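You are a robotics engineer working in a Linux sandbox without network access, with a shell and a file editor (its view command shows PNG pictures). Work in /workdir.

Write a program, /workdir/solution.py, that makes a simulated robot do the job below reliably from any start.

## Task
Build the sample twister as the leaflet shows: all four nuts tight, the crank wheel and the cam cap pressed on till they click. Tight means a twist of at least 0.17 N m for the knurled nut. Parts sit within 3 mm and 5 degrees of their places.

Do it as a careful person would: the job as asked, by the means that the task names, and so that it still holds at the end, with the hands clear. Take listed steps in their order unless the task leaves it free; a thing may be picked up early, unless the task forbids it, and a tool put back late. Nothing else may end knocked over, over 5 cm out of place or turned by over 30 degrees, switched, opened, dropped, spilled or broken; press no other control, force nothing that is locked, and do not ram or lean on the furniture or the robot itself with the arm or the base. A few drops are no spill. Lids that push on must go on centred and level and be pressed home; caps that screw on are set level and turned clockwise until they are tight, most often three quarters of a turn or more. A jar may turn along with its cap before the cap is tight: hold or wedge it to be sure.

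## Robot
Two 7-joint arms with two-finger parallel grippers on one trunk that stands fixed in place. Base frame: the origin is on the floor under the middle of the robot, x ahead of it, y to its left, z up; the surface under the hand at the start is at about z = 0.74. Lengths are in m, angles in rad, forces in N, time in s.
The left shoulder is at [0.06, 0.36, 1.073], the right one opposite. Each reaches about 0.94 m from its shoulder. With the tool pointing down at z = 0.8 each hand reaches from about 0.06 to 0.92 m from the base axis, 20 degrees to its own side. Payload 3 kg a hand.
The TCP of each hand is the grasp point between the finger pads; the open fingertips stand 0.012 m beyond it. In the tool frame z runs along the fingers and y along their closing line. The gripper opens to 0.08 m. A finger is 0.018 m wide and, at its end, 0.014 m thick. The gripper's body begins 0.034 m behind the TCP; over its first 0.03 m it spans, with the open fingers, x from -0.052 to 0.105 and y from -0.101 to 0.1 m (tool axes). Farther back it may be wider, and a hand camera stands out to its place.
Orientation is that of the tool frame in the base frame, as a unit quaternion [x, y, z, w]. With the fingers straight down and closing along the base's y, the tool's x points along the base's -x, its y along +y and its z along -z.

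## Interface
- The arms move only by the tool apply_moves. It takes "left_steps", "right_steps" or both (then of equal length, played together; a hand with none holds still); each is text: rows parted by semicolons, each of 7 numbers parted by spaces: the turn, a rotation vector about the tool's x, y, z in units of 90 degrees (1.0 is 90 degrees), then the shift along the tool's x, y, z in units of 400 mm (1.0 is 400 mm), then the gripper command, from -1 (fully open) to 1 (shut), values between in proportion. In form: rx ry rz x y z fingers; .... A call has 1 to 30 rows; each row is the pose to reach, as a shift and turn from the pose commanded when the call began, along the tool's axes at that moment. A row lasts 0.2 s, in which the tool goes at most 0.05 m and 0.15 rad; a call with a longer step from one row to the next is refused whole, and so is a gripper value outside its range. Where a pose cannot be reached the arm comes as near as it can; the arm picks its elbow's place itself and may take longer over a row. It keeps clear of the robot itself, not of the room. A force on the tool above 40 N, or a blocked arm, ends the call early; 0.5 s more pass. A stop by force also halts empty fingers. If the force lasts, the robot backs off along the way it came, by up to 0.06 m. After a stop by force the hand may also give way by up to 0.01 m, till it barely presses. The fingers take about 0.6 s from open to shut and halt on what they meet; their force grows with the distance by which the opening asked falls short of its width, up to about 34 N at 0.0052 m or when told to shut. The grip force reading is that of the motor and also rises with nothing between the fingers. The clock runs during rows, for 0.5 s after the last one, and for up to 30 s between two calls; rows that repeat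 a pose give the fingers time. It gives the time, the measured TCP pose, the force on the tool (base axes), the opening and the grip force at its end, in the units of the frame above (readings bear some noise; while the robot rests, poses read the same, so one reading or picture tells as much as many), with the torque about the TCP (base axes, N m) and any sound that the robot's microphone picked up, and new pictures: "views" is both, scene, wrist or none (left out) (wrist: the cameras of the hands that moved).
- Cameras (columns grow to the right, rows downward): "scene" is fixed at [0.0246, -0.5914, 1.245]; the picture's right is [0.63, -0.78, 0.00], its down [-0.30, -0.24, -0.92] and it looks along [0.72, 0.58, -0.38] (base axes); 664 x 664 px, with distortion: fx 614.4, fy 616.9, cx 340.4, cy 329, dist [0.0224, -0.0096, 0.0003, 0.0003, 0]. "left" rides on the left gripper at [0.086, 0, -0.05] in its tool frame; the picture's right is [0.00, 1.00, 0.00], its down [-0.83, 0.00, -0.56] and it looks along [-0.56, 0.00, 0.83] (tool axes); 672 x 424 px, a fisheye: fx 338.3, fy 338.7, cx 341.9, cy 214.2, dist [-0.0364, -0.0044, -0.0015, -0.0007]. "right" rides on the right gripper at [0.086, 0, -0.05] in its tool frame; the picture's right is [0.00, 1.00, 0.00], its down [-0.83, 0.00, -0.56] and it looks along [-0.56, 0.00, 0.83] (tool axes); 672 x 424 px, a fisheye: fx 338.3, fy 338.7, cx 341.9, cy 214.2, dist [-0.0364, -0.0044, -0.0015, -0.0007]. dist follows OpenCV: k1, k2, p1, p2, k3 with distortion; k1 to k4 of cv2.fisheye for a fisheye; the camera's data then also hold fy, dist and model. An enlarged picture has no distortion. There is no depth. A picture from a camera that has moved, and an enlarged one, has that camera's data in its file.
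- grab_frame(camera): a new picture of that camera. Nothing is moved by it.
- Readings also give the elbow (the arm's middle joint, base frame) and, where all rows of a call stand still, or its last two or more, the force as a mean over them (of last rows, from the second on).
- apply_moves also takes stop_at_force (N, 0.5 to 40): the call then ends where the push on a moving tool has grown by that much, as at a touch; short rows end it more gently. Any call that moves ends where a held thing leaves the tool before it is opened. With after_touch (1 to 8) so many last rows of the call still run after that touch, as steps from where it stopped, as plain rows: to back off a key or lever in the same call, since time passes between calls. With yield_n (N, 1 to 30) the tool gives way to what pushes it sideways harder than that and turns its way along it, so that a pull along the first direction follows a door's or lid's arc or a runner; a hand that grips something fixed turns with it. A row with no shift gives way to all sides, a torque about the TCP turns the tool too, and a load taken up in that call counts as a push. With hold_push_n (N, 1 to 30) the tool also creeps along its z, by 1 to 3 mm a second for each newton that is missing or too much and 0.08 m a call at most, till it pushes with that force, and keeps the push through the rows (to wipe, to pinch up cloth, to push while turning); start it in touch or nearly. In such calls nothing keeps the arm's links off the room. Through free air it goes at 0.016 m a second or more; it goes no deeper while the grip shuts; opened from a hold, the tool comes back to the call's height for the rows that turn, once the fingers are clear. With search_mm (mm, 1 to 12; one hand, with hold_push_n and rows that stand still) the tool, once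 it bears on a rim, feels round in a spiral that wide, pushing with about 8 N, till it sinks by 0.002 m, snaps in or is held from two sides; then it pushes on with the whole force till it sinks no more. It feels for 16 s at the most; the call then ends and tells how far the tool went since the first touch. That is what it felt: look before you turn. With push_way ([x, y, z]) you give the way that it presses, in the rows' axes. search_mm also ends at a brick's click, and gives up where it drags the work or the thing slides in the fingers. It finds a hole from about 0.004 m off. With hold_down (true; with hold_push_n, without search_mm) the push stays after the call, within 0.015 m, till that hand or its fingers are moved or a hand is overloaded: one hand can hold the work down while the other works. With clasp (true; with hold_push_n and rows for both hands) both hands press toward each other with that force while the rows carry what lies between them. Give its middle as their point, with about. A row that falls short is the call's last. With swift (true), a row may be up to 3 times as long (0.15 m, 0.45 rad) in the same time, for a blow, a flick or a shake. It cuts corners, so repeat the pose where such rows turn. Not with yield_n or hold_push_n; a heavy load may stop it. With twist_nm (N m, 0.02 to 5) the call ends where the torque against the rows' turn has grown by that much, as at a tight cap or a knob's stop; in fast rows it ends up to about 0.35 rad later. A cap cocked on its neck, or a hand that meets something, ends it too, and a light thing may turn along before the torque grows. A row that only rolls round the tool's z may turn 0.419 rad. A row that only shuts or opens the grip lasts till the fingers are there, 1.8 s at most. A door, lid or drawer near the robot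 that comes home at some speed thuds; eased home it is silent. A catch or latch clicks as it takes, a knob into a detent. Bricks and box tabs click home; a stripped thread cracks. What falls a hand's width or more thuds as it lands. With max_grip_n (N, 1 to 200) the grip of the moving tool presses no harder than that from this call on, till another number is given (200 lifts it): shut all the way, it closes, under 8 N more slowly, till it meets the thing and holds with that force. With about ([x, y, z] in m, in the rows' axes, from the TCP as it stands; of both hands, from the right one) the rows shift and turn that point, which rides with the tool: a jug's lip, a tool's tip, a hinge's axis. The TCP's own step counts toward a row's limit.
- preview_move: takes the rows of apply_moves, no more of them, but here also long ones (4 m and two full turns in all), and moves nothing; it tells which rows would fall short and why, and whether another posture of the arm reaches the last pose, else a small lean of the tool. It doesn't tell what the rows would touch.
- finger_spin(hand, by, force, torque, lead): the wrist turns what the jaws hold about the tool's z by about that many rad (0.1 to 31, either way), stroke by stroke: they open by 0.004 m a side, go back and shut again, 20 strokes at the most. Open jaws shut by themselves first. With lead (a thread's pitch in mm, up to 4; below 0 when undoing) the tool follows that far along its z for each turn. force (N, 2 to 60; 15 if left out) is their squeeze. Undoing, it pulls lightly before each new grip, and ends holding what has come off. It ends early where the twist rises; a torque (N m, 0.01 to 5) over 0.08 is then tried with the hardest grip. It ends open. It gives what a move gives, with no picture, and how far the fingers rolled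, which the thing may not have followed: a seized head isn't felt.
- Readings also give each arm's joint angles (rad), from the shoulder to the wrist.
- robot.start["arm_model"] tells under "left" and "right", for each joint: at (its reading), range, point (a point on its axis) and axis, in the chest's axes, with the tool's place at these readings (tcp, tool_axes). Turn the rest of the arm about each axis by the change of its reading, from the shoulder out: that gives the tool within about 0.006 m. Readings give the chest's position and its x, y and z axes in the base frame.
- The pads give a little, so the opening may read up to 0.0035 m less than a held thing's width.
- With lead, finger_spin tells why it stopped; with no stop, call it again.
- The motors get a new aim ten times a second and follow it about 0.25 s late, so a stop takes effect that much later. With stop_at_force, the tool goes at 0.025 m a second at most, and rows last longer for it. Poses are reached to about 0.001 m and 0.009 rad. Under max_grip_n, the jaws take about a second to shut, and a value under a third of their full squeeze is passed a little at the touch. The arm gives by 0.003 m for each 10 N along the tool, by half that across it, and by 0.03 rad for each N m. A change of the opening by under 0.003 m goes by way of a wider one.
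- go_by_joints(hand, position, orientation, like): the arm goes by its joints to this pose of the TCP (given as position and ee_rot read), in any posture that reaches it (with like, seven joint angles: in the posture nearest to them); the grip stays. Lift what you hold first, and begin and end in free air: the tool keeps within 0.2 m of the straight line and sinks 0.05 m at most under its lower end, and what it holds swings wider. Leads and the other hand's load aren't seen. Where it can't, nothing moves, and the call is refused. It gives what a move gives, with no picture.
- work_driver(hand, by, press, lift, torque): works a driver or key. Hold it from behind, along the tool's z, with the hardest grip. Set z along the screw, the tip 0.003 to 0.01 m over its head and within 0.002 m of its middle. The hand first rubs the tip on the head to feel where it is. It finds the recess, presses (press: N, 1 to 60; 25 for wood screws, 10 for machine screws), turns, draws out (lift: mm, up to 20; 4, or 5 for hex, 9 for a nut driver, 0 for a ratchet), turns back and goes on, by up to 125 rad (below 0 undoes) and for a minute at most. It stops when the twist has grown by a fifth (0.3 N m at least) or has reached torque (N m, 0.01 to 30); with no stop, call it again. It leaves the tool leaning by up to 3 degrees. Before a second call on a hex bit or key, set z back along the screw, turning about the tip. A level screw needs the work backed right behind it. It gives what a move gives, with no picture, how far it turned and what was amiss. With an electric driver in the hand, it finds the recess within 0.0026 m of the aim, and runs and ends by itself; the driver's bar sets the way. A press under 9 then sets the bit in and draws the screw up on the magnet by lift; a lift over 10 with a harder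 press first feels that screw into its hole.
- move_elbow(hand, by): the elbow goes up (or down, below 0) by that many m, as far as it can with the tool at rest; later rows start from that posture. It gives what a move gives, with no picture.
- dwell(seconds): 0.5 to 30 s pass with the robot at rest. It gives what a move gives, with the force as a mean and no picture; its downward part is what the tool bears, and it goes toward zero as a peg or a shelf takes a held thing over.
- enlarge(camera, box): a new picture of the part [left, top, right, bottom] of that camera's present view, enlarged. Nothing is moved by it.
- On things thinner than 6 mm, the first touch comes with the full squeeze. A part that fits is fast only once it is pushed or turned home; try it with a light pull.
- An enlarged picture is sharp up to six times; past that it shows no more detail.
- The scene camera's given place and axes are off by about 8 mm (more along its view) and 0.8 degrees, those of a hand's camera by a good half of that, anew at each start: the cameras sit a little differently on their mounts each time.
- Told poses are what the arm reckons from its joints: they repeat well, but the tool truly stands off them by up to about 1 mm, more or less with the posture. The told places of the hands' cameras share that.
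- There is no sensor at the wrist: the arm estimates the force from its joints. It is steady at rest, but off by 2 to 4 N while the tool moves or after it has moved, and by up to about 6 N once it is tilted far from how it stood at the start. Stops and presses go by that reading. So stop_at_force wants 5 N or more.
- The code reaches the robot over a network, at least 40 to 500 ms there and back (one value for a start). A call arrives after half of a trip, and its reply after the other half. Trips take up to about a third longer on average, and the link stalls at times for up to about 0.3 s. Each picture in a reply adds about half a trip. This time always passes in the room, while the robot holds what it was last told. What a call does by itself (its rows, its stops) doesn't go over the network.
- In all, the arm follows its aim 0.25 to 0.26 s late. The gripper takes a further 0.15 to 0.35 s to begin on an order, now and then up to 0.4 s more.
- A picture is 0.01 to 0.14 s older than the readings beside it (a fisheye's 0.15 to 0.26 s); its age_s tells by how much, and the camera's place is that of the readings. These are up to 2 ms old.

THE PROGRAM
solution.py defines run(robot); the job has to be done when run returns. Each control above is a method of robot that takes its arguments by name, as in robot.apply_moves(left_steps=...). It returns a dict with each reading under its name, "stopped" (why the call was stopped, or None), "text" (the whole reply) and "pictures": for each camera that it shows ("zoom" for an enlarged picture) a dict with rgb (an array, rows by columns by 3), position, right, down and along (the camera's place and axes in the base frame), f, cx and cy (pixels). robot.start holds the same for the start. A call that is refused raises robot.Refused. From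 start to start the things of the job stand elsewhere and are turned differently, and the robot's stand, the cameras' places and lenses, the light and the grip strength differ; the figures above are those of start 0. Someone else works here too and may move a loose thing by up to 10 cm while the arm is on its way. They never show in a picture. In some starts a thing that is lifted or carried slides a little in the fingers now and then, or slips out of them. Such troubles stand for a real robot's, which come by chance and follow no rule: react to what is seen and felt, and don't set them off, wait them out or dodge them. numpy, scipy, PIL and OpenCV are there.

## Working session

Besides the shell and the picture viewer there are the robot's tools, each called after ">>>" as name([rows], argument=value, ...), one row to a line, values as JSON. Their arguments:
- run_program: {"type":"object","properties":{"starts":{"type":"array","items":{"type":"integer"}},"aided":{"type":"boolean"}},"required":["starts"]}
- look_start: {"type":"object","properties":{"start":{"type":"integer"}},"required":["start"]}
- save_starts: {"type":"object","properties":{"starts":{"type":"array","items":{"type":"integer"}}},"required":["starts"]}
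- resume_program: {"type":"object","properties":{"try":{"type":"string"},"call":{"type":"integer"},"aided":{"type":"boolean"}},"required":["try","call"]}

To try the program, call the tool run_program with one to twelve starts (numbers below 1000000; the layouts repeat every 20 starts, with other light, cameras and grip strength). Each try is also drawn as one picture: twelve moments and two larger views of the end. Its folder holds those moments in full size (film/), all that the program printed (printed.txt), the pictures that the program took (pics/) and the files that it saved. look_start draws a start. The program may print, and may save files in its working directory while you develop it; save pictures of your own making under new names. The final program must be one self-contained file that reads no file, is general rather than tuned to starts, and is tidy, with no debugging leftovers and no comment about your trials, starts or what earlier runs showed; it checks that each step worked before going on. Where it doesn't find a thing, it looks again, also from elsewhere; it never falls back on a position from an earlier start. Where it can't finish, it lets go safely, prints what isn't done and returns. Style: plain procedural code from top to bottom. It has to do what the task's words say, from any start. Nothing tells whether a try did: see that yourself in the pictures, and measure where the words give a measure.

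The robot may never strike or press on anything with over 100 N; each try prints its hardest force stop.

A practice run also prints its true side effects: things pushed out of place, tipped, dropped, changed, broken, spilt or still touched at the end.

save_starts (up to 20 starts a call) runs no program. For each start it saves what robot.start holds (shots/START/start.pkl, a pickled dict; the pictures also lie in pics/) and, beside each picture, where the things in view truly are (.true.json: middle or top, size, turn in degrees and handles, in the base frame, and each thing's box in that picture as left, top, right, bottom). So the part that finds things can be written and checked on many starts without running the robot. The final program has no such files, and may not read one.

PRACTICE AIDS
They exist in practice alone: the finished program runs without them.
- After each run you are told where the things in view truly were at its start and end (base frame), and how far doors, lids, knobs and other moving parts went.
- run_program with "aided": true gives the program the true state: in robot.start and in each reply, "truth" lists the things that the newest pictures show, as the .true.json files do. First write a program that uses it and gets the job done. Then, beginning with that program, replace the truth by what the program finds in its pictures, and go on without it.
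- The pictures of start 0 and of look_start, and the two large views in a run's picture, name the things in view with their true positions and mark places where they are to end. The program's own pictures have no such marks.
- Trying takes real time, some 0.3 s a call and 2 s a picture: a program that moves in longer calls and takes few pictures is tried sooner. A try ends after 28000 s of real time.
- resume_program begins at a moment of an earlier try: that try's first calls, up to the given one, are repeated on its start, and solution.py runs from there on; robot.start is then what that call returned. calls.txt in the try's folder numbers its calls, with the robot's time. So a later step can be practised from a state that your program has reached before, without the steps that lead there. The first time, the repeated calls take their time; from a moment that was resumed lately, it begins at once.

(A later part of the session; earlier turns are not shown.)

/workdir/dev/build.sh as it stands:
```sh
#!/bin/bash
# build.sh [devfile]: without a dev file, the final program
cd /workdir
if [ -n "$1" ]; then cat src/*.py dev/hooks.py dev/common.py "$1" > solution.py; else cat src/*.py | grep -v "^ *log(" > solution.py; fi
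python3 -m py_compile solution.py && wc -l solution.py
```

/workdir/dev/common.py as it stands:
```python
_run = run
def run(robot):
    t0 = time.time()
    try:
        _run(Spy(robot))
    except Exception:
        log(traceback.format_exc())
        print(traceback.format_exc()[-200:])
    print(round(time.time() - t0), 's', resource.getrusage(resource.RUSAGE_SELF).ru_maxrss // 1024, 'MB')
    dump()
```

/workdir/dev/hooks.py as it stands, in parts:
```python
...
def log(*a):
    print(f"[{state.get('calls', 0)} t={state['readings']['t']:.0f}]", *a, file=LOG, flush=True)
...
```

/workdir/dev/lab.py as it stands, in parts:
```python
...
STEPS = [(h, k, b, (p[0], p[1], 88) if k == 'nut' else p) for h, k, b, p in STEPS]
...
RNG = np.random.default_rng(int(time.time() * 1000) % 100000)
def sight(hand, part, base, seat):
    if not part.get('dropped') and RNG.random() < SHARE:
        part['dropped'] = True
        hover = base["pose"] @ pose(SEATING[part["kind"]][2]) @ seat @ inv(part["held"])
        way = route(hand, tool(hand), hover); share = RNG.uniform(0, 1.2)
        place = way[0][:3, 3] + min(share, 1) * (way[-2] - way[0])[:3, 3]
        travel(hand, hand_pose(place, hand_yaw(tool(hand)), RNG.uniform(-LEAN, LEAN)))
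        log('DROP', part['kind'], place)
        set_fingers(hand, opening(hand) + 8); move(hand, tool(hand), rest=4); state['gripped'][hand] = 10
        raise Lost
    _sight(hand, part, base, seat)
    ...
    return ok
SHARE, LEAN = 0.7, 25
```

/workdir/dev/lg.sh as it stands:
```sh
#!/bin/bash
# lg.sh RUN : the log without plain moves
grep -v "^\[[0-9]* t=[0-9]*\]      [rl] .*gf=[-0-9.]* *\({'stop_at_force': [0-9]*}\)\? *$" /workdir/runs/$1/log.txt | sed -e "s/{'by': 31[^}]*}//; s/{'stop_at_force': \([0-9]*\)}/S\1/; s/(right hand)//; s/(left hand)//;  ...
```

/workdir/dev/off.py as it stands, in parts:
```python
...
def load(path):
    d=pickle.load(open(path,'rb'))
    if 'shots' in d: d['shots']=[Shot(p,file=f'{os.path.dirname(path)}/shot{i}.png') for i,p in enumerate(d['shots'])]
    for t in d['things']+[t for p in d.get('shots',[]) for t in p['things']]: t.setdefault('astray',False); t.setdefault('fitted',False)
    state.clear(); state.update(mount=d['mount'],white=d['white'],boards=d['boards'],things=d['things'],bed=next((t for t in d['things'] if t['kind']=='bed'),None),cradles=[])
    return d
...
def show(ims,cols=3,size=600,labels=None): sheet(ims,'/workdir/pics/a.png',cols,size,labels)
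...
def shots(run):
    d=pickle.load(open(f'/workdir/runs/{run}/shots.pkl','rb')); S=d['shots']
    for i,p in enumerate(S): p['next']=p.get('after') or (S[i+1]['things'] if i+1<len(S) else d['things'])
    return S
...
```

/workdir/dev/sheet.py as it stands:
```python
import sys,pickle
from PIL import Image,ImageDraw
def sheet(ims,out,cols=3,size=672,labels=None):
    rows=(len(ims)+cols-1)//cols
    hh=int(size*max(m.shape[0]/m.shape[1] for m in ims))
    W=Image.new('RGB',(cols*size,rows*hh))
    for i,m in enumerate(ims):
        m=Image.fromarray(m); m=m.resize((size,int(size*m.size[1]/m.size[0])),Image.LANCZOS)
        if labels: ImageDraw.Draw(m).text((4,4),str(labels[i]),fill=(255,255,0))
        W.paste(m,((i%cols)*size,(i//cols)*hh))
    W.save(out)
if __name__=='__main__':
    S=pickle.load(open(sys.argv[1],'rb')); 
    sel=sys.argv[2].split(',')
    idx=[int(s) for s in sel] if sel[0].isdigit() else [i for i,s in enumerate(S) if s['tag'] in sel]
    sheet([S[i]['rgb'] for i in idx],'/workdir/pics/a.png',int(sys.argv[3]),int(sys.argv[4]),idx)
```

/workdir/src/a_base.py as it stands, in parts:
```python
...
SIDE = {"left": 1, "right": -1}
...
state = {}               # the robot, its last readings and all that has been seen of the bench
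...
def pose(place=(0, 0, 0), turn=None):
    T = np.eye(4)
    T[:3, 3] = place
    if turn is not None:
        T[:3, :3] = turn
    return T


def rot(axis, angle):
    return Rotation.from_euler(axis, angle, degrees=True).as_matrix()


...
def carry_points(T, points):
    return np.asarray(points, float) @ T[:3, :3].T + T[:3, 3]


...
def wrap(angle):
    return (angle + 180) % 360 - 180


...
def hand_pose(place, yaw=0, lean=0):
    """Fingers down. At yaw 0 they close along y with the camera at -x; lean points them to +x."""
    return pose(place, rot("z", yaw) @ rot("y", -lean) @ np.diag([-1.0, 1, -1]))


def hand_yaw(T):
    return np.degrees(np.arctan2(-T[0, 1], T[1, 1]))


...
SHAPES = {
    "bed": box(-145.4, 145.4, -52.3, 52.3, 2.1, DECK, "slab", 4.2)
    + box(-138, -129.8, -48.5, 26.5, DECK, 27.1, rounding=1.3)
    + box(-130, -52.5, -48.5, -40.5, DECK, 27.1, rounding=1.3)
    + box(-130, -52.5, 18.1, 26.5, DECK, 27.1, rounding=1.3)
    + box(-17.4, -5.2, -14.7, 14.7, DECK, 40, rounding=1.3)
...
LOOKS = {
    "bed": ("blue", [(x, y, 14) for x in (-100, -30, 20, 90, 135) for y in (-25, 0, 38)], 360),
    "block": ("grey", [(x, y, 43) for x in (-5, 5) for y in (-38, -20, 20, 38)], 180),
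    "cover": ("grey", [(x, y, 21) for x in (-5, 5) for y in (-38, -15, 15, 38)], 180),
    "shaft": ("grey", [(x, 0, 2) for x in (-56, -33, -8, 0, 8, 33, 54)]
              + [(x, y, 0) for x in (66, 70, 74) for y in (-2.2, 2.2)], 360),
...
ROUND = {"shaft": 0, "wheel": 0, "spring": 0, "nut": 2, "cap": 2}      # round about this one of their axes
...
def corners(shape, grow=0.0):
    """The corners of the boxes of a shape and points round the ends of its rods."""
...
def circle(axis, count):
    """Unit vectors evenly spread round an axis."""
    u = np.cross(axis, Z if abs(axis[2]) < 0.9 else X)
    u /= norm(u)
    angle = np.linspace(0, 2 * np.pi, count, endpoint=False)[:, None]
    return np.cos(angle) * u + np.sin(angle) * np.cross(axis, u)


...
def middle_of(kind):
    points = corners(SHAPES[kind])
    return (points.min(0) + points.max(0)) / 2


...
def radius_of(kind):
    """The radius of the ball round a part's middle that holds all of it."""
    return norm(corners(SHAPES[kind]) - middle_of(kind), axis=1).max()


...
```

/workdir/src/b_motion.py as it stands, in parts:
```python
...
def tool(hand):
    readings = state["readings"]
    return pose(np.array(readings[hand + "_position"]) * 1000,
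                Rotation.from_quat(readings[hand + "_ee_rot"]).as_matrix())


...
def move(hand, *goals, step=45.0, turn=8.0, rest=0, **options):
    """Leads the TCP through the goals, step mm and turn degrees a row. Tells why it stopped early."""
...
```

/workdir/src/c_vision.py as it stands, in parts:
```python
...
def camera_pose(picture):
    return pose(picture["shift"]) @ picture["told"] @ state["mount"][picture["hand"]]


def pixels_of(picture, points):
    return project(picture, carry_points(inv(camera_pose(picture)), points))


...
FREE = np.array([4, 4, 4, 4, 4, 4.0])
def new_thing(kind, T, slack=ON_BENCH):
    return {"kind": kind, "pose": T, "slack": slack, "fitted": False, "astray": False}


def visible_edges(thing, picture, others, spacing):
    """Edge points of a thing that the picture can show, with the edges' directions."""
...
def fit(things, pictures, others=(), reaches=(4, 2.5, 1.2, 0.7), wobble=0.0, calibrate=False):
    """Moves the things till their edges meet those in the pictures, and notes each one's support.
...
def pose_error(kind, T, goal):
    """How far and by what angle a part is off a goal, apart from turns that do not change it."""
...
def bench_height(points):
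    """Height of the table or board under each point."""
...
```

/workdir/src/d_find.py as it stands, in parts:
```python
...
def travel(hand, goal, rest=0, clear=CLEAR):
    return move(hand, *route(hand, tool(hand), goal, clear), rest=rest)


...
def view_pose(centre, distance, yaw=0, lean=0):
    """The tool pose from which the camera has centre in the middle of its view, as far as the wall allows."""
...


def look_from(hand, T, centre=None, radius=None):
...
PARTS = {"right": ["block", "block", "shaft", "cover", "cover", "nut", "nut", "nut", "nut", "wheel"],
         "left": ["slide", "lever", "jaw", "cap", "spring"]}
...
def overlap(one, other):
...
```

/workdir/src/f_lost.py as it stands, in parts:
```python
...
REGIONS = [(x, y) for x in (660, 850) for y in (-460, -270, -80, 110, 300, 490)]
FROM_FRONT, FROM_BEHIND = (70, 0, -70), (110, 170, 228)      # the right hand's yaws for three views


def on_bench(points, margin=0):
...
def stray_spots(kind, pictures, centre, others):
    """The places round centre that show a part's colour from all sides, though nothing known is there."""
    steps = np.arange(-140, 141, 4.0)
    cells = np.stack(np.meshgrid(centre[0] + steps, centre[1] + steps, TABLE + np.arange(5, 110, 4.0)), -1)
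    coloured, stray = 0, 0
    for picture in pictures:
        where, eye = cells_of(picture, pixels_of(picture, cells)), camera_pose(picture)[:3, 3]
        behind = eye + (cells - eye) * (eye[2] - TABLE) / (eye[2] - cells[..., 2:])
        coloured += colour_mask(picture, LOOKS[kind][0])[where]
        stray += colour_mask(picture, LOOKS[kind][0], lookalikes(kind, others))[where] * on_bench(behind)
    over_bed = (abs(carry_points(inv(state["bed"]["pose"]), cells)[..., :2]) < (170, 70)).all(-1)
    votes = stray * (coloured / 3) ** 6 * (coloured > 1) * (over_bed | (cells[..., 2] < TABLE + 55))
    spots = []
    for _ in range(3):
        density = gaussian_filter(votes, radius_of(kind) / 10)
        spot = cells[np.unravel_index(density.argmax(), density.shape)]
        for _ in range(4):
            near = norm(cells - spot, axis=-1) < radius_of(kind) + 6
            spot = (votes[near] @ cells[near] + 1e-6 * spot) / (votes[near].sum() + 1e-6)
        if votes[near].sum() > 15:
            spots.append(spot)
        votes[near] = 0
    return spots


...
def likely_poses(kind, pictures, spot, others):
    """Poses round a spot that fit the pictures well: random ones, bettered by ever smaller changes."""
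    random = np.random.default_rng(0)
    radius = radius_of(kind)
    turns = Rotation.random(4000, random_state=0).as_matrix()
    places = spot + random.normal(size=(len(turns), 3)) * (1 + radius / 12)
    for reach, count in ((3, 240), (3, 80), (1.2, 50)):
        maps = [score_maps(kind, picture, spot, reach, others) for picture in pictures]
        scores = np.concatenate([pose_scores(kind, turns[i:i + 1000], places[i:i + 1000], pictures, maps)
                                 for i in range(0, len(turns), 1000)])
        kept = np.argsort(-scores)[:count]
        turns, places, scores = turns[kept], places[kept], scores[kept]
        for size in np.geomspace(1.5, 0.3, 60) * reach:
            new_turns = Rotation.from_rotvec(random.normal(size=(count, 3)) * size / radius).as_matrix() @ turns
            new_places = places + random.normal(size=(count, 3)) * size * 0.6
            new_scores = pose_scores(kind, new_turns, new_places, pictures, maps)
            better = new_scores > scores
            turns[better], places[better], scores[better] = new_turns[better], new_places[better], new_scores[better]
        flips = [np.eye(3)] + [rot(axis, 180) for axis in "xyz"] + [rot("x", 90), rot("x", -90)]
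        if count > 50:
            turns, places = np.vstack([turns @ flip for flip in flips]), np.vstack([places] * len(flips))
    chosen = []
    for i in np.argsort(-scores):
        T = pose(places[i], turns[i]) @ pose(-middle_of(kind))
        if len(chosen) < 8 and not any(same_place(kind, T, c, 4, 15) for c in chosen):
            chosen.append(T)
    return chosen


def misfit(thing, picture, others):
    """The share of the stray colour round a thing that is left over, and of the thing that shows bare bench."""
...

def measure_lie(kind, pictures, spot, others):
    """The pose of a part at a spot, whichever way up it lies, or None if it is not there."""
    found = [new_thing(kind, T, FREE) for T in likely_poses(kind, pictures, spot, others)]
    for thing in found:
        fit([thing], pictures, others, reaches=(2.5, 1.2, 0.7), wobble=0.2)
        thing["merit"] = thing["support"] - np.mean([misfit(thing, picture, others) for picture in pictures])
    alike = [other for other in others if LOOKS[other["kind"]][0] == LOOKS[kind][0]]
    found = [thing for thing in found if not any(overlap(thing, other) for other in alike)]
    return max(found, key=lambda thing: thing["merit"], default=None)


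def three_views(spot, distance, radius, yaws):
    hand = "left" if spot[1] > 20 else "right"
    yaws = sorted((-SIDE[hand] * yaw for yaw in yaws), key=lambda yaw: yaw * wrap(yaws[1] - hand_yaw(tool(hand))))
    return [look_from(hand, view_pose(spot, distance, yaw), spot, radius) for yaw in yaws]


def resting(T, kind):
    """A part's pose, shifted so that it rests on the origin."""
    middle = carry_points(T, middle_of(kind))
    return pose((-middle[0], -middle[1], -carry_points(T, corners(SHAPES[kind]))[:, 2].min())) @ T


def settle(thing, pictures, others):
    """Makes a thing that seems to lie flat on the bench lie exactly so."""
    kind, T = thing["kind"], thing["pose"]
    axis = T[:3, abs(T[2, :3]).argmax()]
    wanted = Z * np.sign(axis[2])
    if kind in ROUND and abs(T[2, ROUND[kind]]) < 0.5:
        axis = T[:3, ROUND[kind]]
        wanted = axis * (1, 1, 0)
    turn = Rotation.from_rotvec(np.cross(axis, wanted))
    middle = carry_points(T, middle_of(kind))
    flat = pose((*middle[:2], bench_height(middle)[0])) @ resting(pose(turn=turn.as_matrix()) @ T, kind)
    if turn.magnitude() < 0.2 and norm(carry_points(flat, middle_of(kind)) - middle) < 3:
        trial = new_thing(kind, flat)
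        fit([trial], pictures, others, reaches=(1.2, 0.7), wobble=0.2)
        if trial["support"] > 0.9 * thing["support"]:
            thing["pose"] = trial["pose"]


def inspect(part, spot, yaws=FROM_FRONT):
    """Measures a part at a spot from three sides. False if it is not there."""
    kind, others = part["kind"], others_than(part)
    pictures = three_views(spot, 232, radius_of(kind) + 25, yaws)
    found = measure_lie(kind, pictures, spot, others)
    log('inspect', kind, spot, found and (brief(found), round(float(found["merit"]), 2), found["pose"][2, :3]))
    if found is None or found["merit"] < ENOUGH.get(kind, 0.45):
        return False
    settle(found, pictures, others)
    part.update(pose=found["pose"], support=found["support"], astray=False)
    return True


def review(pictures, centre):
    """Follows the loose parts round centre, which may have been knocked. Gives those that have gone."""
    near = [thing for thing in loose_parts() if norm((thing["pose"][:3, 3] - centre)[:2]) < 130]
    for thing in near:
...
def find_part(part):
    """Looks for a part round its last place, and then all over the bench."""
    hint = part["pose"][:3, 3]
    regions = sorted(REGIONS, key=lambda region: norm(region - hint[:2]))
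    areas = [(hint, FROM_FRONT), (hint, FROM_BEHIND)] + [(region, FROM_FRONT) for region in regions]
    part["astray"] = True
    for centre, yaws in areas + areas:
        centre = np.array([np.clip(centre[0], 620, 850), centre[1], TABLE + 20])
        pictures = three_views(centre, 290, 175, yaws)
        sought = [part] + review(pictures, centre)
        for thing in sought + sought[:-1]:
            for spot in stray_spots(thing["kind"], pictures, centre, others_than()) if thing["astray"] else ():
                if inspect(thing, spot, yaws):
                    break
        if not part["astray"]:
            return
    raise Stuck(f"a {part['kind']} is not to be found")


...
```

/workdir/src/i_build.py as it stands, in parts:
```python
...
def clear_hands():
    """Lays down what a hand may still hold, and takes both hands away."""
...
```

```bash
cd /workdir && python3 - <<'E'
def sub(f,a,b):
    s=open(f).read(); assert s.count(a)==1,(f,a,s.count(a)); open(f,'w').write(s.replace(a,b))
sub('src/f_lost.py','''        flips = [np.eye(3)] + [rot(axis, 180) for axis in "xyz"] + [rot("x", 90), rot("x", -90)]
        if count > 50:
            turns, places = np.vstack([turns @ flip for flip in flips]), np.vstack([places] * len(flips))
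''','''        if count > 50:
            turns, places = np.vstack([turns @ flip for flip in FLIPS]), np.vstack([places] * len(FLIPS))
''')
sub('src/f_lost.py','''# the right hand's yaws for three views
''','''# the right hand's yaws for three views
FLIPS = [rot("x", roll) for roll in (0, 90, 180, 270)] + [rot("y", 180), rot("z", 180)]
''')
sub('src/f_lost.py','''    found = [new_thing(kind, T, FREE) for T in likely_poses(kind, pictures, spot, others)]
    for thing in found:
        fit([thing], pictures, others, reaches=(2.5, 1.2, 0.7), wobble=0.2)
        thing["merit"] = thing["support"] - np.mean([misfit(thing, picture, others) for picture in pictures])
    alike = [other for other in others if LOOKS[other["kind"]][0] == LOOKS[kind][0]]
    found = [thing for thing in found if not any(overlap(thing, other) for other in alike)]
    return max(found, key=lambda thing: thing["merit"], default=None)
''','''    alike = [other for other in others if LOOKS[other["kind"]][0] == LOOKS[kind][0]]
    poses, best = likely_poses(kind, pictures, spot, others), None
    for _ in range(2):
        for T in poses:
            thing = new_thing(kind, T, FREE)
            fit([thing], pictures, others, reaches=(2.5, 1.2, 0.7), wobble=0.2)
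            thing["merit"] = thing["support"] - np.mean([misfit(thing, picture, others) for picture in pictures])
            if not (best and best["merit"] > thing["merit"] or any(overlap(thing, other) for other in alike)):
                best = thing
        poses = [best["pose"] @ pose(middle_of(kind), flip) @ pose(-middle_of(kind)) for flip in FLIPS if best]
    return best
''')
sub('src/f_lost.py','''        sought = [part] + review(pictures, centre)
''','''        sought = sorted([part] + review(pictures, centre), key=lambda thing: -radius_of(thing["kind"]))
''')
E
cat > dev/t4b.py <<'E'
exec(open('/workdir/dev/off.py').read())
for run in sys.argv[2:]:
    d=load(f'runs/{run}/shots.pkl'); S=d['shots']
    TH=S[12]['things']; state['things']=TH; state['bed']=[t for t in d['things'] if t['kind']=='bed'][0]; TH=[t for t in TH if t['kind']!='bed']
    for t in TH:
        if t['kind'] not in sys.argv[1]: continue
        h='right' if t['kind'] in PARTS['right'] else 'left'
        pics=[p for p in S[2:12] if p['hand']==h][:3]; oth=[o for o in TH if o is not t]
        mid=carry_points(t['pose'],middle_of(t['kind']))
        f=measure_lie(t['kind'],pics,mid+(3,3,0),oth)
        print(run,t['kind'],f and (round(f['support'],2),round(float(f['merit']),2),np.round(pose_error(t['kind'],f['pose'],t['pose']),1)))
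E
python3 dev/t4b.py jaw,spring 020_start1 020_start3 020_start4 020_start5 020_start6
```

```text
020_start1 jaw (0.54, 0.36, array([ 8.5, 30.3]))
020_start1 spring (0.53, 0.48, array([1.1, 4. ]))
020_start3 jaw (0.53, 0.52, array([10.2, 74.8]))
020_start3 spring (0.56, 0.52, array([0.7, 3.3]))
020_start4 jaw (0.6, 0.6, array([0.1, 0.4]))
020_start4 spring (0.59, 0.54, array([1.1, 3.4]))
020_start5 jaw (0.67, 0.67, array([0.3, 0.6]))
020_start5 spring (0.61, 0.56, array([0.9, 2.1]))
020_start6 jaw (0.64, 0.64, array([0.2, 0.5]))
020_start6 spring (0.57, 0.51, array([0.7, 2.9]))
```

```bash
cd /workdir && python3 - <<'E'
s=open('src/f_lost.py').read()
a=s.index('def measure_lie'); b=s.index('def inspect')
s=s[:a]+'''def resting(T, kind):
    """A part's pose, shifted so that it rests on the origin."""
    middle = carry_points(T, middle_of(kind))
    return pose((-middle[0], -middle[1], -carry_points(T, corners(SHAPES[kind]))[:, 2].min())) @ T


def lying_flat(kind, T):
    """The nearest pose in which a part lies flat on the bench."""
    axis = T[:3, abs(T[2, :3]).argmax()]
    wanted = Z * np.sign(axis[2])
    if kind in ROUND and abs(T[2, ROUND[kind]]) < 0.5:
        axis = T[:3, ROUND[kind]]
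        wanted = axis * (1, 1, 0)
    turn = Rotation.align_vectors([wanted], [axis])[0].as_matrix()
    middle = carry_points(T, middle_of(kind))
    return pose((*middle[:2], bench_height(middle)[0])) @ resting(pose(turn=turn) @ T, kind)


def measure_lie(kind, pictures, spot, others):
    """The best fit of a part at a spot, whichever way up it lies, with a liking for flat lies; or None."""
    alike = [other for other in others if LOOKS[other["kind"]][0] == LOOKS[kind][0]]
    trials, best = [new_thing(kind, T, FREE) for T in likely_poses(kind, pictures, spot, others)], None
    for _ in range(2):
        for thing in trials:
            fit([thing], pictures, others, reaches=(2.5, 1.2, 0.7), wobble=0.2)
            thing["merit"] = (thing["support"] * (1 if thing["slack"] is FREE else 1.1)
                              - np.mean([misfit(thing, picture, others) for picture in pictures]))
            if not (best and best["merit"] > thing["merit"] or any(overlap(thing, other) for other in alike)):
                best = thing
        flipped = [best["pose"] @ pose(middle_of(kind), flip) @ pose(-middle_of(kind)) for flip in FLIPS if best]
        trials = [new_thing(kind, T, FREE) for T in flipped] + [new_thing(kind, lying_flat(kind, T)) for T in flipped]
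    return best


def three_views(spot, distance, radius, yaws):
    hand = "left" if spot[1] > 20 else "right"
    yaws = sorted((-SIDE[hand] * yaw for yaw in yaws), key=lambda yaw: yaw * wrap(yaws[1] - hand_yaw(tool(hand))))
    return [look_from(hand, view_pose(spot, distance, yaw), spot, radius) for yaw in yaws]


'''+s[b:]
s=s.replace('    settle(found, pictures, others)\n','')
open('src/f_lost.py','w').write(s)
E
time python3 dev/t4b.py jaw,spring 020_start1 020_start3 020_start4 020_start5 020_start6
```

```text
020_start1 jaw (0.55, 0.6, array([11.6, 89.8]))
020_start1 spring (0.54, 0.54, array([1.5, 3.2]))
020_start3 jaw (0.57, 0.62, array([0.3, 0.7]))
020_start3 spring (0.59, 0.55, array([0.8, 3. ]))
020_start4 jaw (0.6, 0.66, array([0.1, 0.1]))
020_start4 spring (0.57, 0.58, array([0.8, 1.2]))
020_start5 jaw (0.66, 0.73, array([0.1, 0.1]))
020_start5 spring (0.62, 0.64, array([0.7, 2.2]))
020_start6 jaw (0.62, 0.69, array([0.1, 0.1]))
020_start6 spring (0.56, 0.56, array([0.5, 0.3]))
real	0m24.363s
user	0m26.467s
sys	0m0.591s
```

```bash
cd /workdir && cat > dev/t4c.py <<'E'
exec(open('/workdir/dev/off.py').read())
d=load(f'runs/020_start1/shots.pkl'); S=d['shots']
TH=S[12]['things']; state['things']=TH; state['bed']=[t for t in d['things'] if t['kind']=='bed'][0]; TH=[t for t in TH if t['kind']!='bed']
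t=[t for t in TH if t['kind']=='jaw'][0]; pics=[p for p in S[2:12] if p['hand']=='left'][:3]; oth=[o for o in TH if o is not t]
mid=carry_points(t['pose'],middle_of('jaw')); _f=fit
def fit(th,*a,**k): _f(th,*a,**k); print(np.round(pose_error('jaw',th[0]['pose'],t['pose']),1),(carry_points(th[0]['pose'],middle_of('jaw'))-mid).round(1),round(th[0]['support'],2),end=' ; ')
f=measure_lie('jaw',pics,mid+(3,3,0),oth); fit([t],pics,oth,wobble=.2); ims=[]
for th in (t,f):
  for p in pics:
    c=pixels_of(p,mid); r=int(35*p['f']/norm(camera_pose(p)[:3,3]-mid))
    im=cv2.resize(cv2.getRectSubPix(np.ascontiguousarray(p['rgb']),(2*r,2*r),tuple(float(v) for v in c)),(600,600),interpolation=cv2.INTER_CUBIC)
    for u in pixels_of(p,carry_points(th['pose'],visible_edges(th,p,oth,1.5)[0])): cv2.circle(im,tuple(int(v) for v in (u-c)*300/r+300),2,(0,255,0),-1)
    ims.append(im)
show(ims,3,350)
E
python3 dev/t4c.py
```

```text
[ 8.6 38.3] [ 2.6 -0.6  3.5] 0.38 ; [13.2 32.7] [ 7.2 -2.1 -8. ] 0.41 ; [ 7.3 24.9] [ 3.8 -0.7 -1.8] 0.54 ; [ 8.5 30.3] [ 4.4 -0.8 -2. ] 0.53 ; [ 5.7 69.2] [  6.7  -1.4 -10.7] 0.17 ; [ 8.6 30.4] [ 4.4 -0.8 -2.1] 0.53 ; [10.  70.3] [  8.7  -1.5 -15.1] 0.11 ; [ 8.5 30.3] [ 4.4 -0.8 -2.1] 0.54 ; [ 8.5 30.3] [ 4.4 -0.8 -2. ] 0.53 ; [5.4 0.8] [ 5.4 -0.3 -0.1] 0.27 ; [11.6 89.8] [ 1.6 -0.4 -1.3] 0.55 ; [5.5 0.7] [ 5.5 -0.3 -0.1] 0.27 ; [11.6 89.8] [ 1.6 -0.4 -1.3] 0.55 ; [5.5 0.8] [ 5.5 -0.3 -0.1] 0.26 ; [5.6 0.8] [ 5.6 -0.3 -0.1] 0.28 ; [0. 0.] [-0.1  0.1 -0.1] 0.74 ; 
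```

View /workdir/pics/a.png

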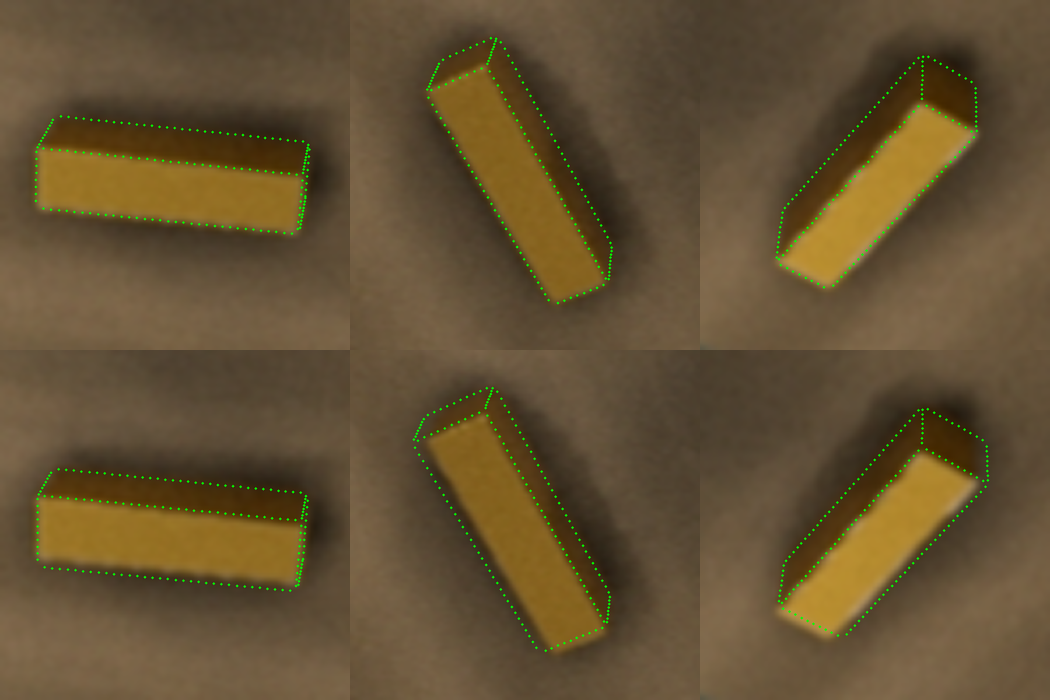

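```bash
cd /workdir && sed -i 's/^    for _ in range(2):\n        for thing in trials/XX/' src/f_lost.py && python3 - <<'E'
def sub(f,a,b):
    s=open(f).read(); assert s.count(a)==1,(f,a,s.count(a)); open(f,'w').write(s.replace(a,b))
sub('src/f_lost.py','''    for _ in range(2):
        for thing in trials''','''    for _ in range(3):
        for thing in trials''')
sub('dev/lab.py','''        travel(hand, hand_pose(place, hand_yaw(tool(hand)), RNG.uniform(-LEAN, LEAN)))
''','''        if RNG.random() < 0.5:
            place = tool(hand)[:3, 3] + (RNG.normal() * 4, RNG.normal() * 4, RNG.uniform(25, 110))
            move(hand, hand_pose(place, hand_yaw(tool(hand)), RNG.uniform(-LEAN, LEAN)))
        else: travel(hand, hand_pose(place, hand_yaw(tool(hand)), RNG.uniform(-LEAN, LEAN)))
''')
sub('dev/lab.py','SHARE, LEAN = 0.7, 25','''SHARE, LEAN = 0.8, 15
_mount = mount
def mount(hand, part, base, place):
    if state.get('skip' + hand): return
    try: _mount(hand, part, base, place)
    except Stuck as e:
        log('STUCK', e); print('STUCK', e); state['skip' + hand] = True; clear_hands()
        if hand == 'right': STEPS[:] = STEPS
''')
E
dev/build.sh dev/lab.py; python3 dev/t4b.py jaw 020_start1
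```

```text
1986 solution.py
020_start1 jaw (0.74, 0.81, array([0.2, 0.1]))
```

>>> run_program(starts=[13,14,15,16,17,18], aided=true)

```text
start 13: the program ran to its end; ended at 1368 s after 713 calls; force stops 0; side effects: none; picture: runs/021_start13/film.png
truly, at the start (base frame, m): twister bed middle [0.841, 0.031, 0.788], turned -95.0 degrees; bearing block middle [0.731, -0.182, 0.771], turned -94.0 degrees; bearing cover middle [0.838, -0.19, 0.76], turned -94.0 degrees; bearing block middle [0.727, -0.237, 0.771], turned -94.0 degrees; bearing cover middle [0.833, -0.244, 0.76], turned -94.0 degrees; twister shaft middle [0.635, -0.25, 0.764], turned -5.0 degrees; tailstock slide middle [0.684, 0.28, 0.781], turned -81.0 degrees; tailstock spring middle [0.656, 0.402, 0.759], turned -171.0 degrees; brass jaw middle [0.773, 0.294, 0.757], turned -81.0 degrees; cam lever middle [0.79, 0.412, 0.756], turned -81.0 degrees; knurled nut middle [0.847, -0.311, 0.757], turned -94.0 degrees; knurled nut middle [0.795, -0.307, 0.757], turned -94.0 degrees; knurled nut middle [0.842, -0.37, 0.757], turned -94.0 degrees; knurled nut middle [0.732, -0.302, 0.757], turned -94.0 degrees; red crank wheel middle [0.744, -0.381, 0.778], turned 176.0 degrees; black cam cap middle [0.847, 0.305, 0.757], turned -81.0 degrees
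truly, at the end (base frame, m): twister bed middle [0.644, 0.028, 0.788], turned -92.0 degrees; bearing block middle [0.643, -0.031, 0.778], turned -92.0 degrees; bearing cover middle [0.642, -0.031, 0.811], turned -92.0 degrees; bearing block middle [0.641, -0.097, 0.778], turned -92.0 degrees; bearing cover middle [0.641, -0.097, 0.811], turned -92.0 degrees; twister shaft middle [0.642, -0.055, 0.8], turned 178.0 degrees; tailstock slide middle [0.636, 0.12, 0.788], turned -92.0 degrees; tailstock spring middle [0.646, 0.064, 0.766], turned -4.0 degrees; brass jaw middle [0.64, 0.12, 0.8], turned 88.0 degrees; cam lever middle [0.592, 0.122, 0.802], turned -93.0 degrees; knurled nut middle [0.671, -0.097, 0.836], turned -26.0 degrees; knurled nut middle [0.613, -0.031, 0.836], turned -115.0 degrees; knurled nut middle [0.611, -0.096, 0.836], turned -147.0 degrees; knurled nut middle [0.673, -0.032, 0.836], turned -97.0 degrees; red crank wheel middle [0.639, -0.148, 0.8], turned -2.0 degrees; black cam cap middle [0.617, 0.121, 0.818], turned -69.0 degrees
The twister is built.
1599 s 247 MB

start 14: the program ran to its end; ended at 1556 s after 765 calls; force stops 0; side effects: none; picture: runs/021_start14/film.png
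truly, at the start (base frame, m): twister bed middle [0.837, 0.061, 0.788], turned -81.0 degrees; bearing block middle [0.721, -0.185, 0.771], turned -90.0 degrees; bearing cover middle [0.828, -0.185, 0.76], turned -90.0 degrees; bearing block middle [0.721, -0.24, 0.771], turned -90.0 degrees; bearing cover middle [0.828, -0.24, 0.76], turned -90.0 degrees; twister shaft middle [0.631, -0.26, 0.764], turned 0.0 degrees; tailstock slide middle [0.671, 0.308, 0.781], turned -88.0 degrees; tailstock spring middle [0.657, 0.433, 0.759], turned -178.0 degrees; brass jaw middle [0.761, 0.311, 0.757], turned -88.0 degrees; cam lever middle [0.791, 0.427, 0.756], turned -88.0 degrees; knurled nut middle [0.846, -0.305, 0.757], turned -90.0 degrees; knurled nut middle [0.794, -0.305, 0.757], turned -90.0 degrees; knurled nut middle [0.846, -0.365, 0.757], turned -90.0 degrees; knurled nut middle [0.731, -0.305, 0.757], turned -90.0 degrees; red crank wheel middle [0.749, -0.383, 0.778], turned 180.0 degrees; black cam cap middle [0.836, 0.314, 0.757], turned -88.0 degrees
truly, at the end (base frame, m): twister bed middle [0.644, 0.044, 0.788], turned -92.0 degrees; bearing block middle [0.641, -0.016, 0.778], turned -92.0 degrees; bearing cover middle [0.828, -0.185, 0.76], turned -90.0 degrees; bearing block middle [0.786, -0.074, 0.762], turned 150.0 degrees; bearing cover middle [0.828, -0.24, 0.76], turned -90.0 degrees; twister shaft middle [0.631, -0.26, 0.764], turned 0.0 degrees; tailstock slide middle [0.637, 0.137, 0.788], turned -92.0 degrees; tailstock spring middle [0.685, 0.208, 0.75], turned 2.0 degrees; brass jaw middle [0.761, 0.311, 0.757], turned -88.0 degrees; cam lever middle [0.792, 0.427, 0.756], turned -88.0 degrees; knurled nut middle [0.846, -0.305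, 0.757], turned -90.0 degrees; knurled nut middle [0.794, -0.305, 0.757], turned -90.0 degrees; knurled nut middle [0.846, -0.365, 0.757], turned -90.0 degrees; knurled nut middle [0.731, -0.305, 0.757], turned -90.0 degrees; red crank wheel middle [0.749, -0.383, 0.778], turned 180.0 degrees; black cam cap middle [0.836, 0.313, 0.757], turned -88.0 degrees
STUCK a block is not to be found
STUCK a spring is not to be found
The twister is built.
1844 s 262 MB

start 15: the program ran to its end; ended at 1369 s after 798 calls; force stops 0; side effects: none; picture: runs/021_start15/film.png
truly, at the start (base frame, m): twister bed middle [0.846, 0.022, 0.788], turned -61.0 degrees; bearing block middle [0.716, -0.194, 0.771], turned -90.0 degrees; bearing cover middle [0.823, -0.195, 0.76], turned -90.0 degrees; bearing block middle [0.716, -0.249, 0.771], turned -90.0 degrees; bearing cover middle [0.823, -0.25, 0.76], turned -90.0 degrees; twister shaft middle [0.626, -0.269, 0.764], turned -1.0 degrees; tailstock slide middle [0.665, 0.302, 0.781], turned -88.0 degrees; tailstock spring middle [0.652, 0.427, 0.759], turned -178.0 degrees; brass jaw middle [0.755, 0.305, 0.757], turned -88.0 degrees; cam lever middle [0.786, 0.421, 0.756], turned -88.0 degrees; knurled nut middle [0.841, -0.315, 0.757], turned -90.0 degrees; knurled nut middle [0.789, -0.315, 0.757], turned -90.0 degrees; knurled nut middle [0.84, -0.375, 0.757], turned -90.0 degrees; knurled nut middle [0.726, -0.314, 0.757], turned -90.0 degrees; red crank wheel middle [0.743, -0.392, 0.778], turned 179.0 degrees; black cam cap middle [0.83, 0.307, 0.757], turned -88.0 degrees
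truly, at the end (base frame, m): twister bed middle [0.661, 0.047, 0.788], turned -90.0 degrees; bearing block middle [0.661, -0.013, 0.778], turned -90.0 degrees; bearing cover middle [0.661, -0.013, 0.811], turned -90.0 degrees; bearing block middle [0.662, -0.078, 0.778], turned -90.0 degrees; bearing cover middle [0.662, -0.078, 0.811], turned -90.0 degrees; twister shaft middle [0.661, -0.037, 0.8], turned -180.0 degrees; tailstock slide middle [0.65, 0.139, 0.788], turned -90.0 degrees; tailstock spring middle [0.662, 0.083, 0.766], turned -180.0 degrees; brass jaw middle [0.654, 0.139, 0.8], turned -90.0 degrees; cam lever middle [0.606, 0.139, 0.802], turned -91.0 degrees; knurled nut middle [0.692, -0.078, 0.836], turned -75.0 degrees; knurled nut middle [0.631, -0.013, 0.836], turned -112.0 degrees; knurled nut middle [0.632, -0.078, 0.836], turned 67.0 degrees; knurled nut middle [0.691, -0.013, 0.836], turned -68.0 degrees; red crank wheel middle [0.662, -0.129, 0.8], turned -180.0 degrees; black cam cap middle [0.632, 0.139, 0.818], turned -92.0 degrees
The twister is built.
1706 s 241 MB

start 16: the program ran to its end; ended at 1486 s after 822 calls; force stops 0; side effects: tw cover was dropped, not set down; tw crank was dropped, not set down; tw cam was dropped, not set down; picture: runs/021_start16/film.png
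truly, at the start (base frame, m): twister bed middle [0.857, 0.026, 0.788], turned -102.0 degrees; bearing block middle [0.715, -0.181, 0.771], turned -88.0 degrees; bearing cover middle [0.822, -0.177, 0.76], turned -88.0 degrees; bearing block middle [0.717, -0.236, 0.771], turned -88.0 degrees; bearing cover middle [0.824, -0.232, 0.76], turned -88.0 degrees; twister shaft middle [0.627, -0.259, 0.764], turned 2.0 degrees; tailstock slide middle [0.658, 0.3, 0.781], turned -87.0 degrees; tailstock spring middle [0.643, 0.424, 0.759], turned -177.0 degrees; brass jaw middle [0.748, 0.304, 0.757], turned -87.0 degrees; cam lever middle [0.777, 0.42, 0.756], turned -87.0 degrees; knurled nut middle [0.844, -0.296, 0.757], turned -88.0 degrees; knurled nut middle [0.792, -0.298, 0.757], turned -88.0 degrees; knurled nut middle [0.846, -0.356, 0.757], turned -88.0 degrees; knurled nut middle [0.729, -0.3, 0.757], turned -88.0 degrees; red crank wheel middle [0.75, -0.378, 0.778], turned -178.0 degrees; black cam cap middle [0.823, 0.307, 0.757], turned -87.0 degrees
truly, at the end (base frame, m): twister bed middle [0.658, 0.056, 0.788], turned -98.0 degrees; bearing block middle [0.649, -0.003, 0.778], turned -98.0 degrees; bearing cover middle [0.649, -0.003, 0.811], turned -98.0 degrees; bearing block middle [0.64, -0.068, 0.778], turned -98.0 degrees; bearing cover middle [0.64, -0.068, 0.811], turned -98.0 degrees; twister shaft middle [0.646, -0.027, 0.799], turned 172.0 degrees; tailstock slide middle [0.66, 0.149, 0.788], turned -98.0 degrees; tailstock spring middle [0.664, 0.091, 0.766], turned 172.0 degrees; brass jaw middle [0.663, 0.148, 0.8], turned -98.0 degrees; cam lever middle [0.617, 0.155, 0.802], turned -99.0 degrees; knurled nut middle [0.67, -0.072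, 0.836], turned -122.0 degrees; knurled nut middle [0.62, 0.001, 0.836], turned -96.0 degrees; knurled nut middle [0.61, -0.063, 0.836], turned 104.0 degrees; knurled nut middle [0.679, -0.008, 0.836], turned -164.0 degrees; red crank wheel middle [0.634, -0.119, 0.799], turned -8.0 degrees; black cam cap middle [0.641, 0.151, 0.818], turned -55.0 degrees
The twister is built.
1783 s 274 MB

start 17: the program ran to its end; ended at 942 s after 543 calls; force stops 0; side effects: none; picture: runs/021_start17/film.png
truly, at the start (base frame, m): twister bed middle [0.818, 0.069, 0.788], turned -101.0 degrees; bearing block middle [0.721, -0.185, 0.771], turned -90.0 degrees; bearing cover middle [0.828, -0.185, 0.76], turned -90.0 degrees; bearing block middle [0.721, -0.24, 0.771], turned -90.0 degrees; bearing cover middle [0.828, -0.24, 0.76], turned -90.0 degrees; twister shaft middle [0.631, -0.26, 0.764], turned 0.0 degrees; tailstock slide middle [0.656, 0.31, 0.781], turned -90.0 degrees; tailstock spring middle [0.647, 0.435, 0.759], turned 180.0 degrees; brass jaw middle [0.746, 0.31, 0.757], turned -90.0 degrees; cam lever middle [0.781, 0.425, 0.756], turned -90.0 degrees; knurled nut middle [0.846, -0.305, 0.757], turned -90.0 degrees; knurled nut middle [0.794, -0.305, 0.757], turned -90.0 degrees; knurled nut middle [0.846, -0.365, 0.757], turned -90.0 degrees; knurled nut middle [0.731, -0.305, 0.757], turned -90.0 degrees; red crank wheel middle [0.749, -0.383, 0.778], turned 180.0 degrees; black cam cap middle [0.821, 0.31, 0.757], turned -90.0 degrees
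truly, at the end (base frame, m): twister bed middle [0.656, 0.045, 0.788], turned -98.0 degrees; bearing block middle [0.647, -0.015, 0.778], turned 82.0 degrees; bearing cover middle [0.648, -0.015, 0.811], turned -98.0 degrees; bearing block middle [0.639, -0.08, 0.778], turned -98.0 degrees; bearing cover middle [0.639, -0.08, 0.811], turned -98.0 degrees; twister shaft middle [0.644, -0.04, 0.8], turned -7.0 degrees; tailstock slide middle [0.657, 0.138, 0.788], turned -98.0 degrees; tailstock spring middle [0.725, 0.074, 0.75], turned 179.0 degrees; brass jaw middle [0.747, 0.31, 0.757], turned -90.0 degrees; cam lever middle [0.781, 0.425, 0.756], turned -90.0 degrees; knurled nut middle [0.846, -0.305, 0.757], turned -90.0 degrees; knurled nut middle [0.794, -0.305, 0.757], turned -90.0 degrees; knurled nut middle [0.846, -0.365, 0.757], turned -90.0 degrees; knurled nut middle [0.897, -0.11, 0.752], turned -178.0 degrees; red crank wheel middle [0.746, -0.383, 0.778], turned 0.0 degrees; black cam cap middle [0.822, 0.309, 0.757], turned -90.0 degrees
STUCK a nut lies where it cannot be taken
STUCK a spring lies where it cannot be taken
The twister is built.
1129 s 254 MB

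start 18: the program ran to its end; ended at 1584 s after 849 calls; force stops 0; side effects: tw cover on the floor; picture: runs/021_start18/film.png
truly, at the start (base frame, m): twister bed middle [0.816, 0.041, 0.788], turned -104.0 degrees; bearing block middle [0.721, -0.185, 0.771], turned -90.0 degrees; bearing cover middle [0.828, -0.185, 0.76], turned -90.0 degrees; bearing block middle [0.721, -0.24, 0.771], turned -90.0 degrees; bearing cover middle [0.828, -0.24, 0.76], turned -90.0 degrees; twister shaft middle [0.631, -0.26, 0.764], turned 0.0 degrees; tailstock slide middle [0.657, 0.304, 0.781], turned -93.0 degrees; tailstock spring middle [0.655, 0.429, 0.759], turned 177.0 degrees; brass jaw middle [0.747, 0.299, 0.757], turned -93.0 degrees; cam lever middle [0.788, 0.412, 0.756], turned -93.0 degrees; knurled nut middle [0.846, -0.305, 0.757], turned -90.0 degrees; knurled nut middle [0.794, -0.305, 0.757], turned -90.0 degrees; knurled nut middle [0.846, -0.365, 0.757], turned -90.0 degrees; knurled nut middle [0.731, -0.305, 0.757], turned -90.0 degrees; red crank wheel middle [0.749, -0.383, 0.778], turned 180.0 degrees; black cam cap middle [0.822, 0.295, 0.757], turned -93.0 degrees
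truly, at the end (base frame, m): twister bed middle [0.647, 0.048, 0.788], turned -94.0 degrees; bearing block middle [0.643, -0.011, 0.778], turned -94.0 degrees; bearing cover middle [0.643, -0.011, 0.811], turned -94.0 degrees; bearing block middle [0.639, -0.076, 0.778], turned -94.0 degrees; bearing cover middle [0.391, -0.176, 0.011], turned 51.0 degrees; twister shaft middle [0.641, -0.037, 0.8], turned -4.0 degrees; tailstock slide middle [0.641, 0.141, 0.788], turned -94.0 degrees; tailstock spring middle [0.65, 0.085, 0.766], turned 176.0 degrees; brass jaw middle [0.645, 0.141, 0.8], turned -94.0 degrees; cam lever middle [0.597, 0.144, 0.802], turned -94.0 degrees; knurled nut middle [0.846, -0.305, 0.757], turned -90.0 degrees; knurled nut middle [0.794, -0.305, 0.757], turned -90.0 degrees; knurled nut middle [0.846, -0.365, 0.757], turned -90.0 degrees; knurled nut middle [0.731, -0.305, 0.757], turned -90.0 degrees; red crank wheel middle [0.749, -0.383, 0.778], turned 180.0 degrees; black cam cap middle [0.812, 0.18, 0.748], turned -69.0 degrees
STUCK a cover is not to be found
STUCK a cap does not go on
The twister is built.
2013 s 259 MB
```

```bash
cd /workdir && cat > dev/ev.sh <<'E'
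#!/bin/bash
# ev.sh RUN [from-call] [to-call]: the events of a run
/workdir/dev/lg.sh $1 250 | grep "=====\|DROP\|LOST\|inspect\|review\| turn \|nudge\|STUCK\|left the\|refused\|Error\|heard\|left -\?[3-9]\.\|left [1-9][0-9]$X" | sed 's/np.float32//; s/array//; s/ (the readings.*//; s/; the commanded.*//; s/ t=[0-9]*//; s/\([0-9][0-9]\)\.[0-9]*/\1/g; s/F=\[[^]]*\] //' | awk -v a=${2:-0} -v b=${3:-99999} '{n=substr($1,2)+0; if(n>=a&&n<=b)print}' | cut -c1-${W:-140}
E
dev/ev.sh 021_start16 | grep "DROP\| turn \|nudge\|LOST\|left the\|=====" | cut -c1-125 | grep -v "=====\|LOST"; for s in 13 15; do grep DROP runs/021_start$s/log.txt | awk '{printf "%s %s; ", $4, $NF}'; echo; done
```

```text
[38] r [616 -36 813] yaw=32 w=0.0 gf=24 row 4 : the held thing left the tool
[62] DROP block [ 706 -181 889]
[103] DROP block [ 719 -237 837]
[145] DROP shaft [ 624 -266 842]
[185] DROP cover [ 820 -174 849 ]
[225] DROP cover [ 828 -234 898]
[265] DROP nut [693 -92 880 ]
[281] turn right 24 pick [ 0. 0. -1. 741 -98 755] place [ -0. -0. -1. 740 -180 764] [ 0. 0. -1.]
[300] turn right 24 pick [ 0.65 0.36 -0.67 737 -181 764] place [ 0.35 0.2 -0.91 733 -183 768] [-1. 0. 0.]
[320] turn right 24 pick [ -0.4 -0.11 -0.91 738 -177 768] place [ 0.74 -0. -0.67 794 -180 766] [0. 0. 1.]
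[363] DROP nut [ 797 -302 844]
[436] DROP nut [ 851 -298 815]
[454] turn right 24 pick [ 0.41 -0.08 -0.91 824 -290 768] place [ 0.74 -0. -0.67 794 -180 766] [0. 0. 1.]
[497] DROP wheel [ 748 -366 908]
[513] turn right 58 pick [ -0.01 -0.4 -0.91 747 -327 766] place [ 0.91 -0. -0.41 762 -240 785 ] [0. 0. 1.]
[576] DROP spring [661 345 880 ]
[747] DROP lever [793 421 872]
[787] DROP cap [741 235 880 ]
block ]; block 880.13]; cover 886.81]; cover ]; nut ]; nut ]; nut ]; wheel 884.74]; spring 854.02]; jaw 825.74]; 
block 834.44]; block 857.27]; cover 886.35]; cover 885.98]; nut ]; nut ]; nut ]; wheel 883.62]; slide ]; cap 860.04]; 
```

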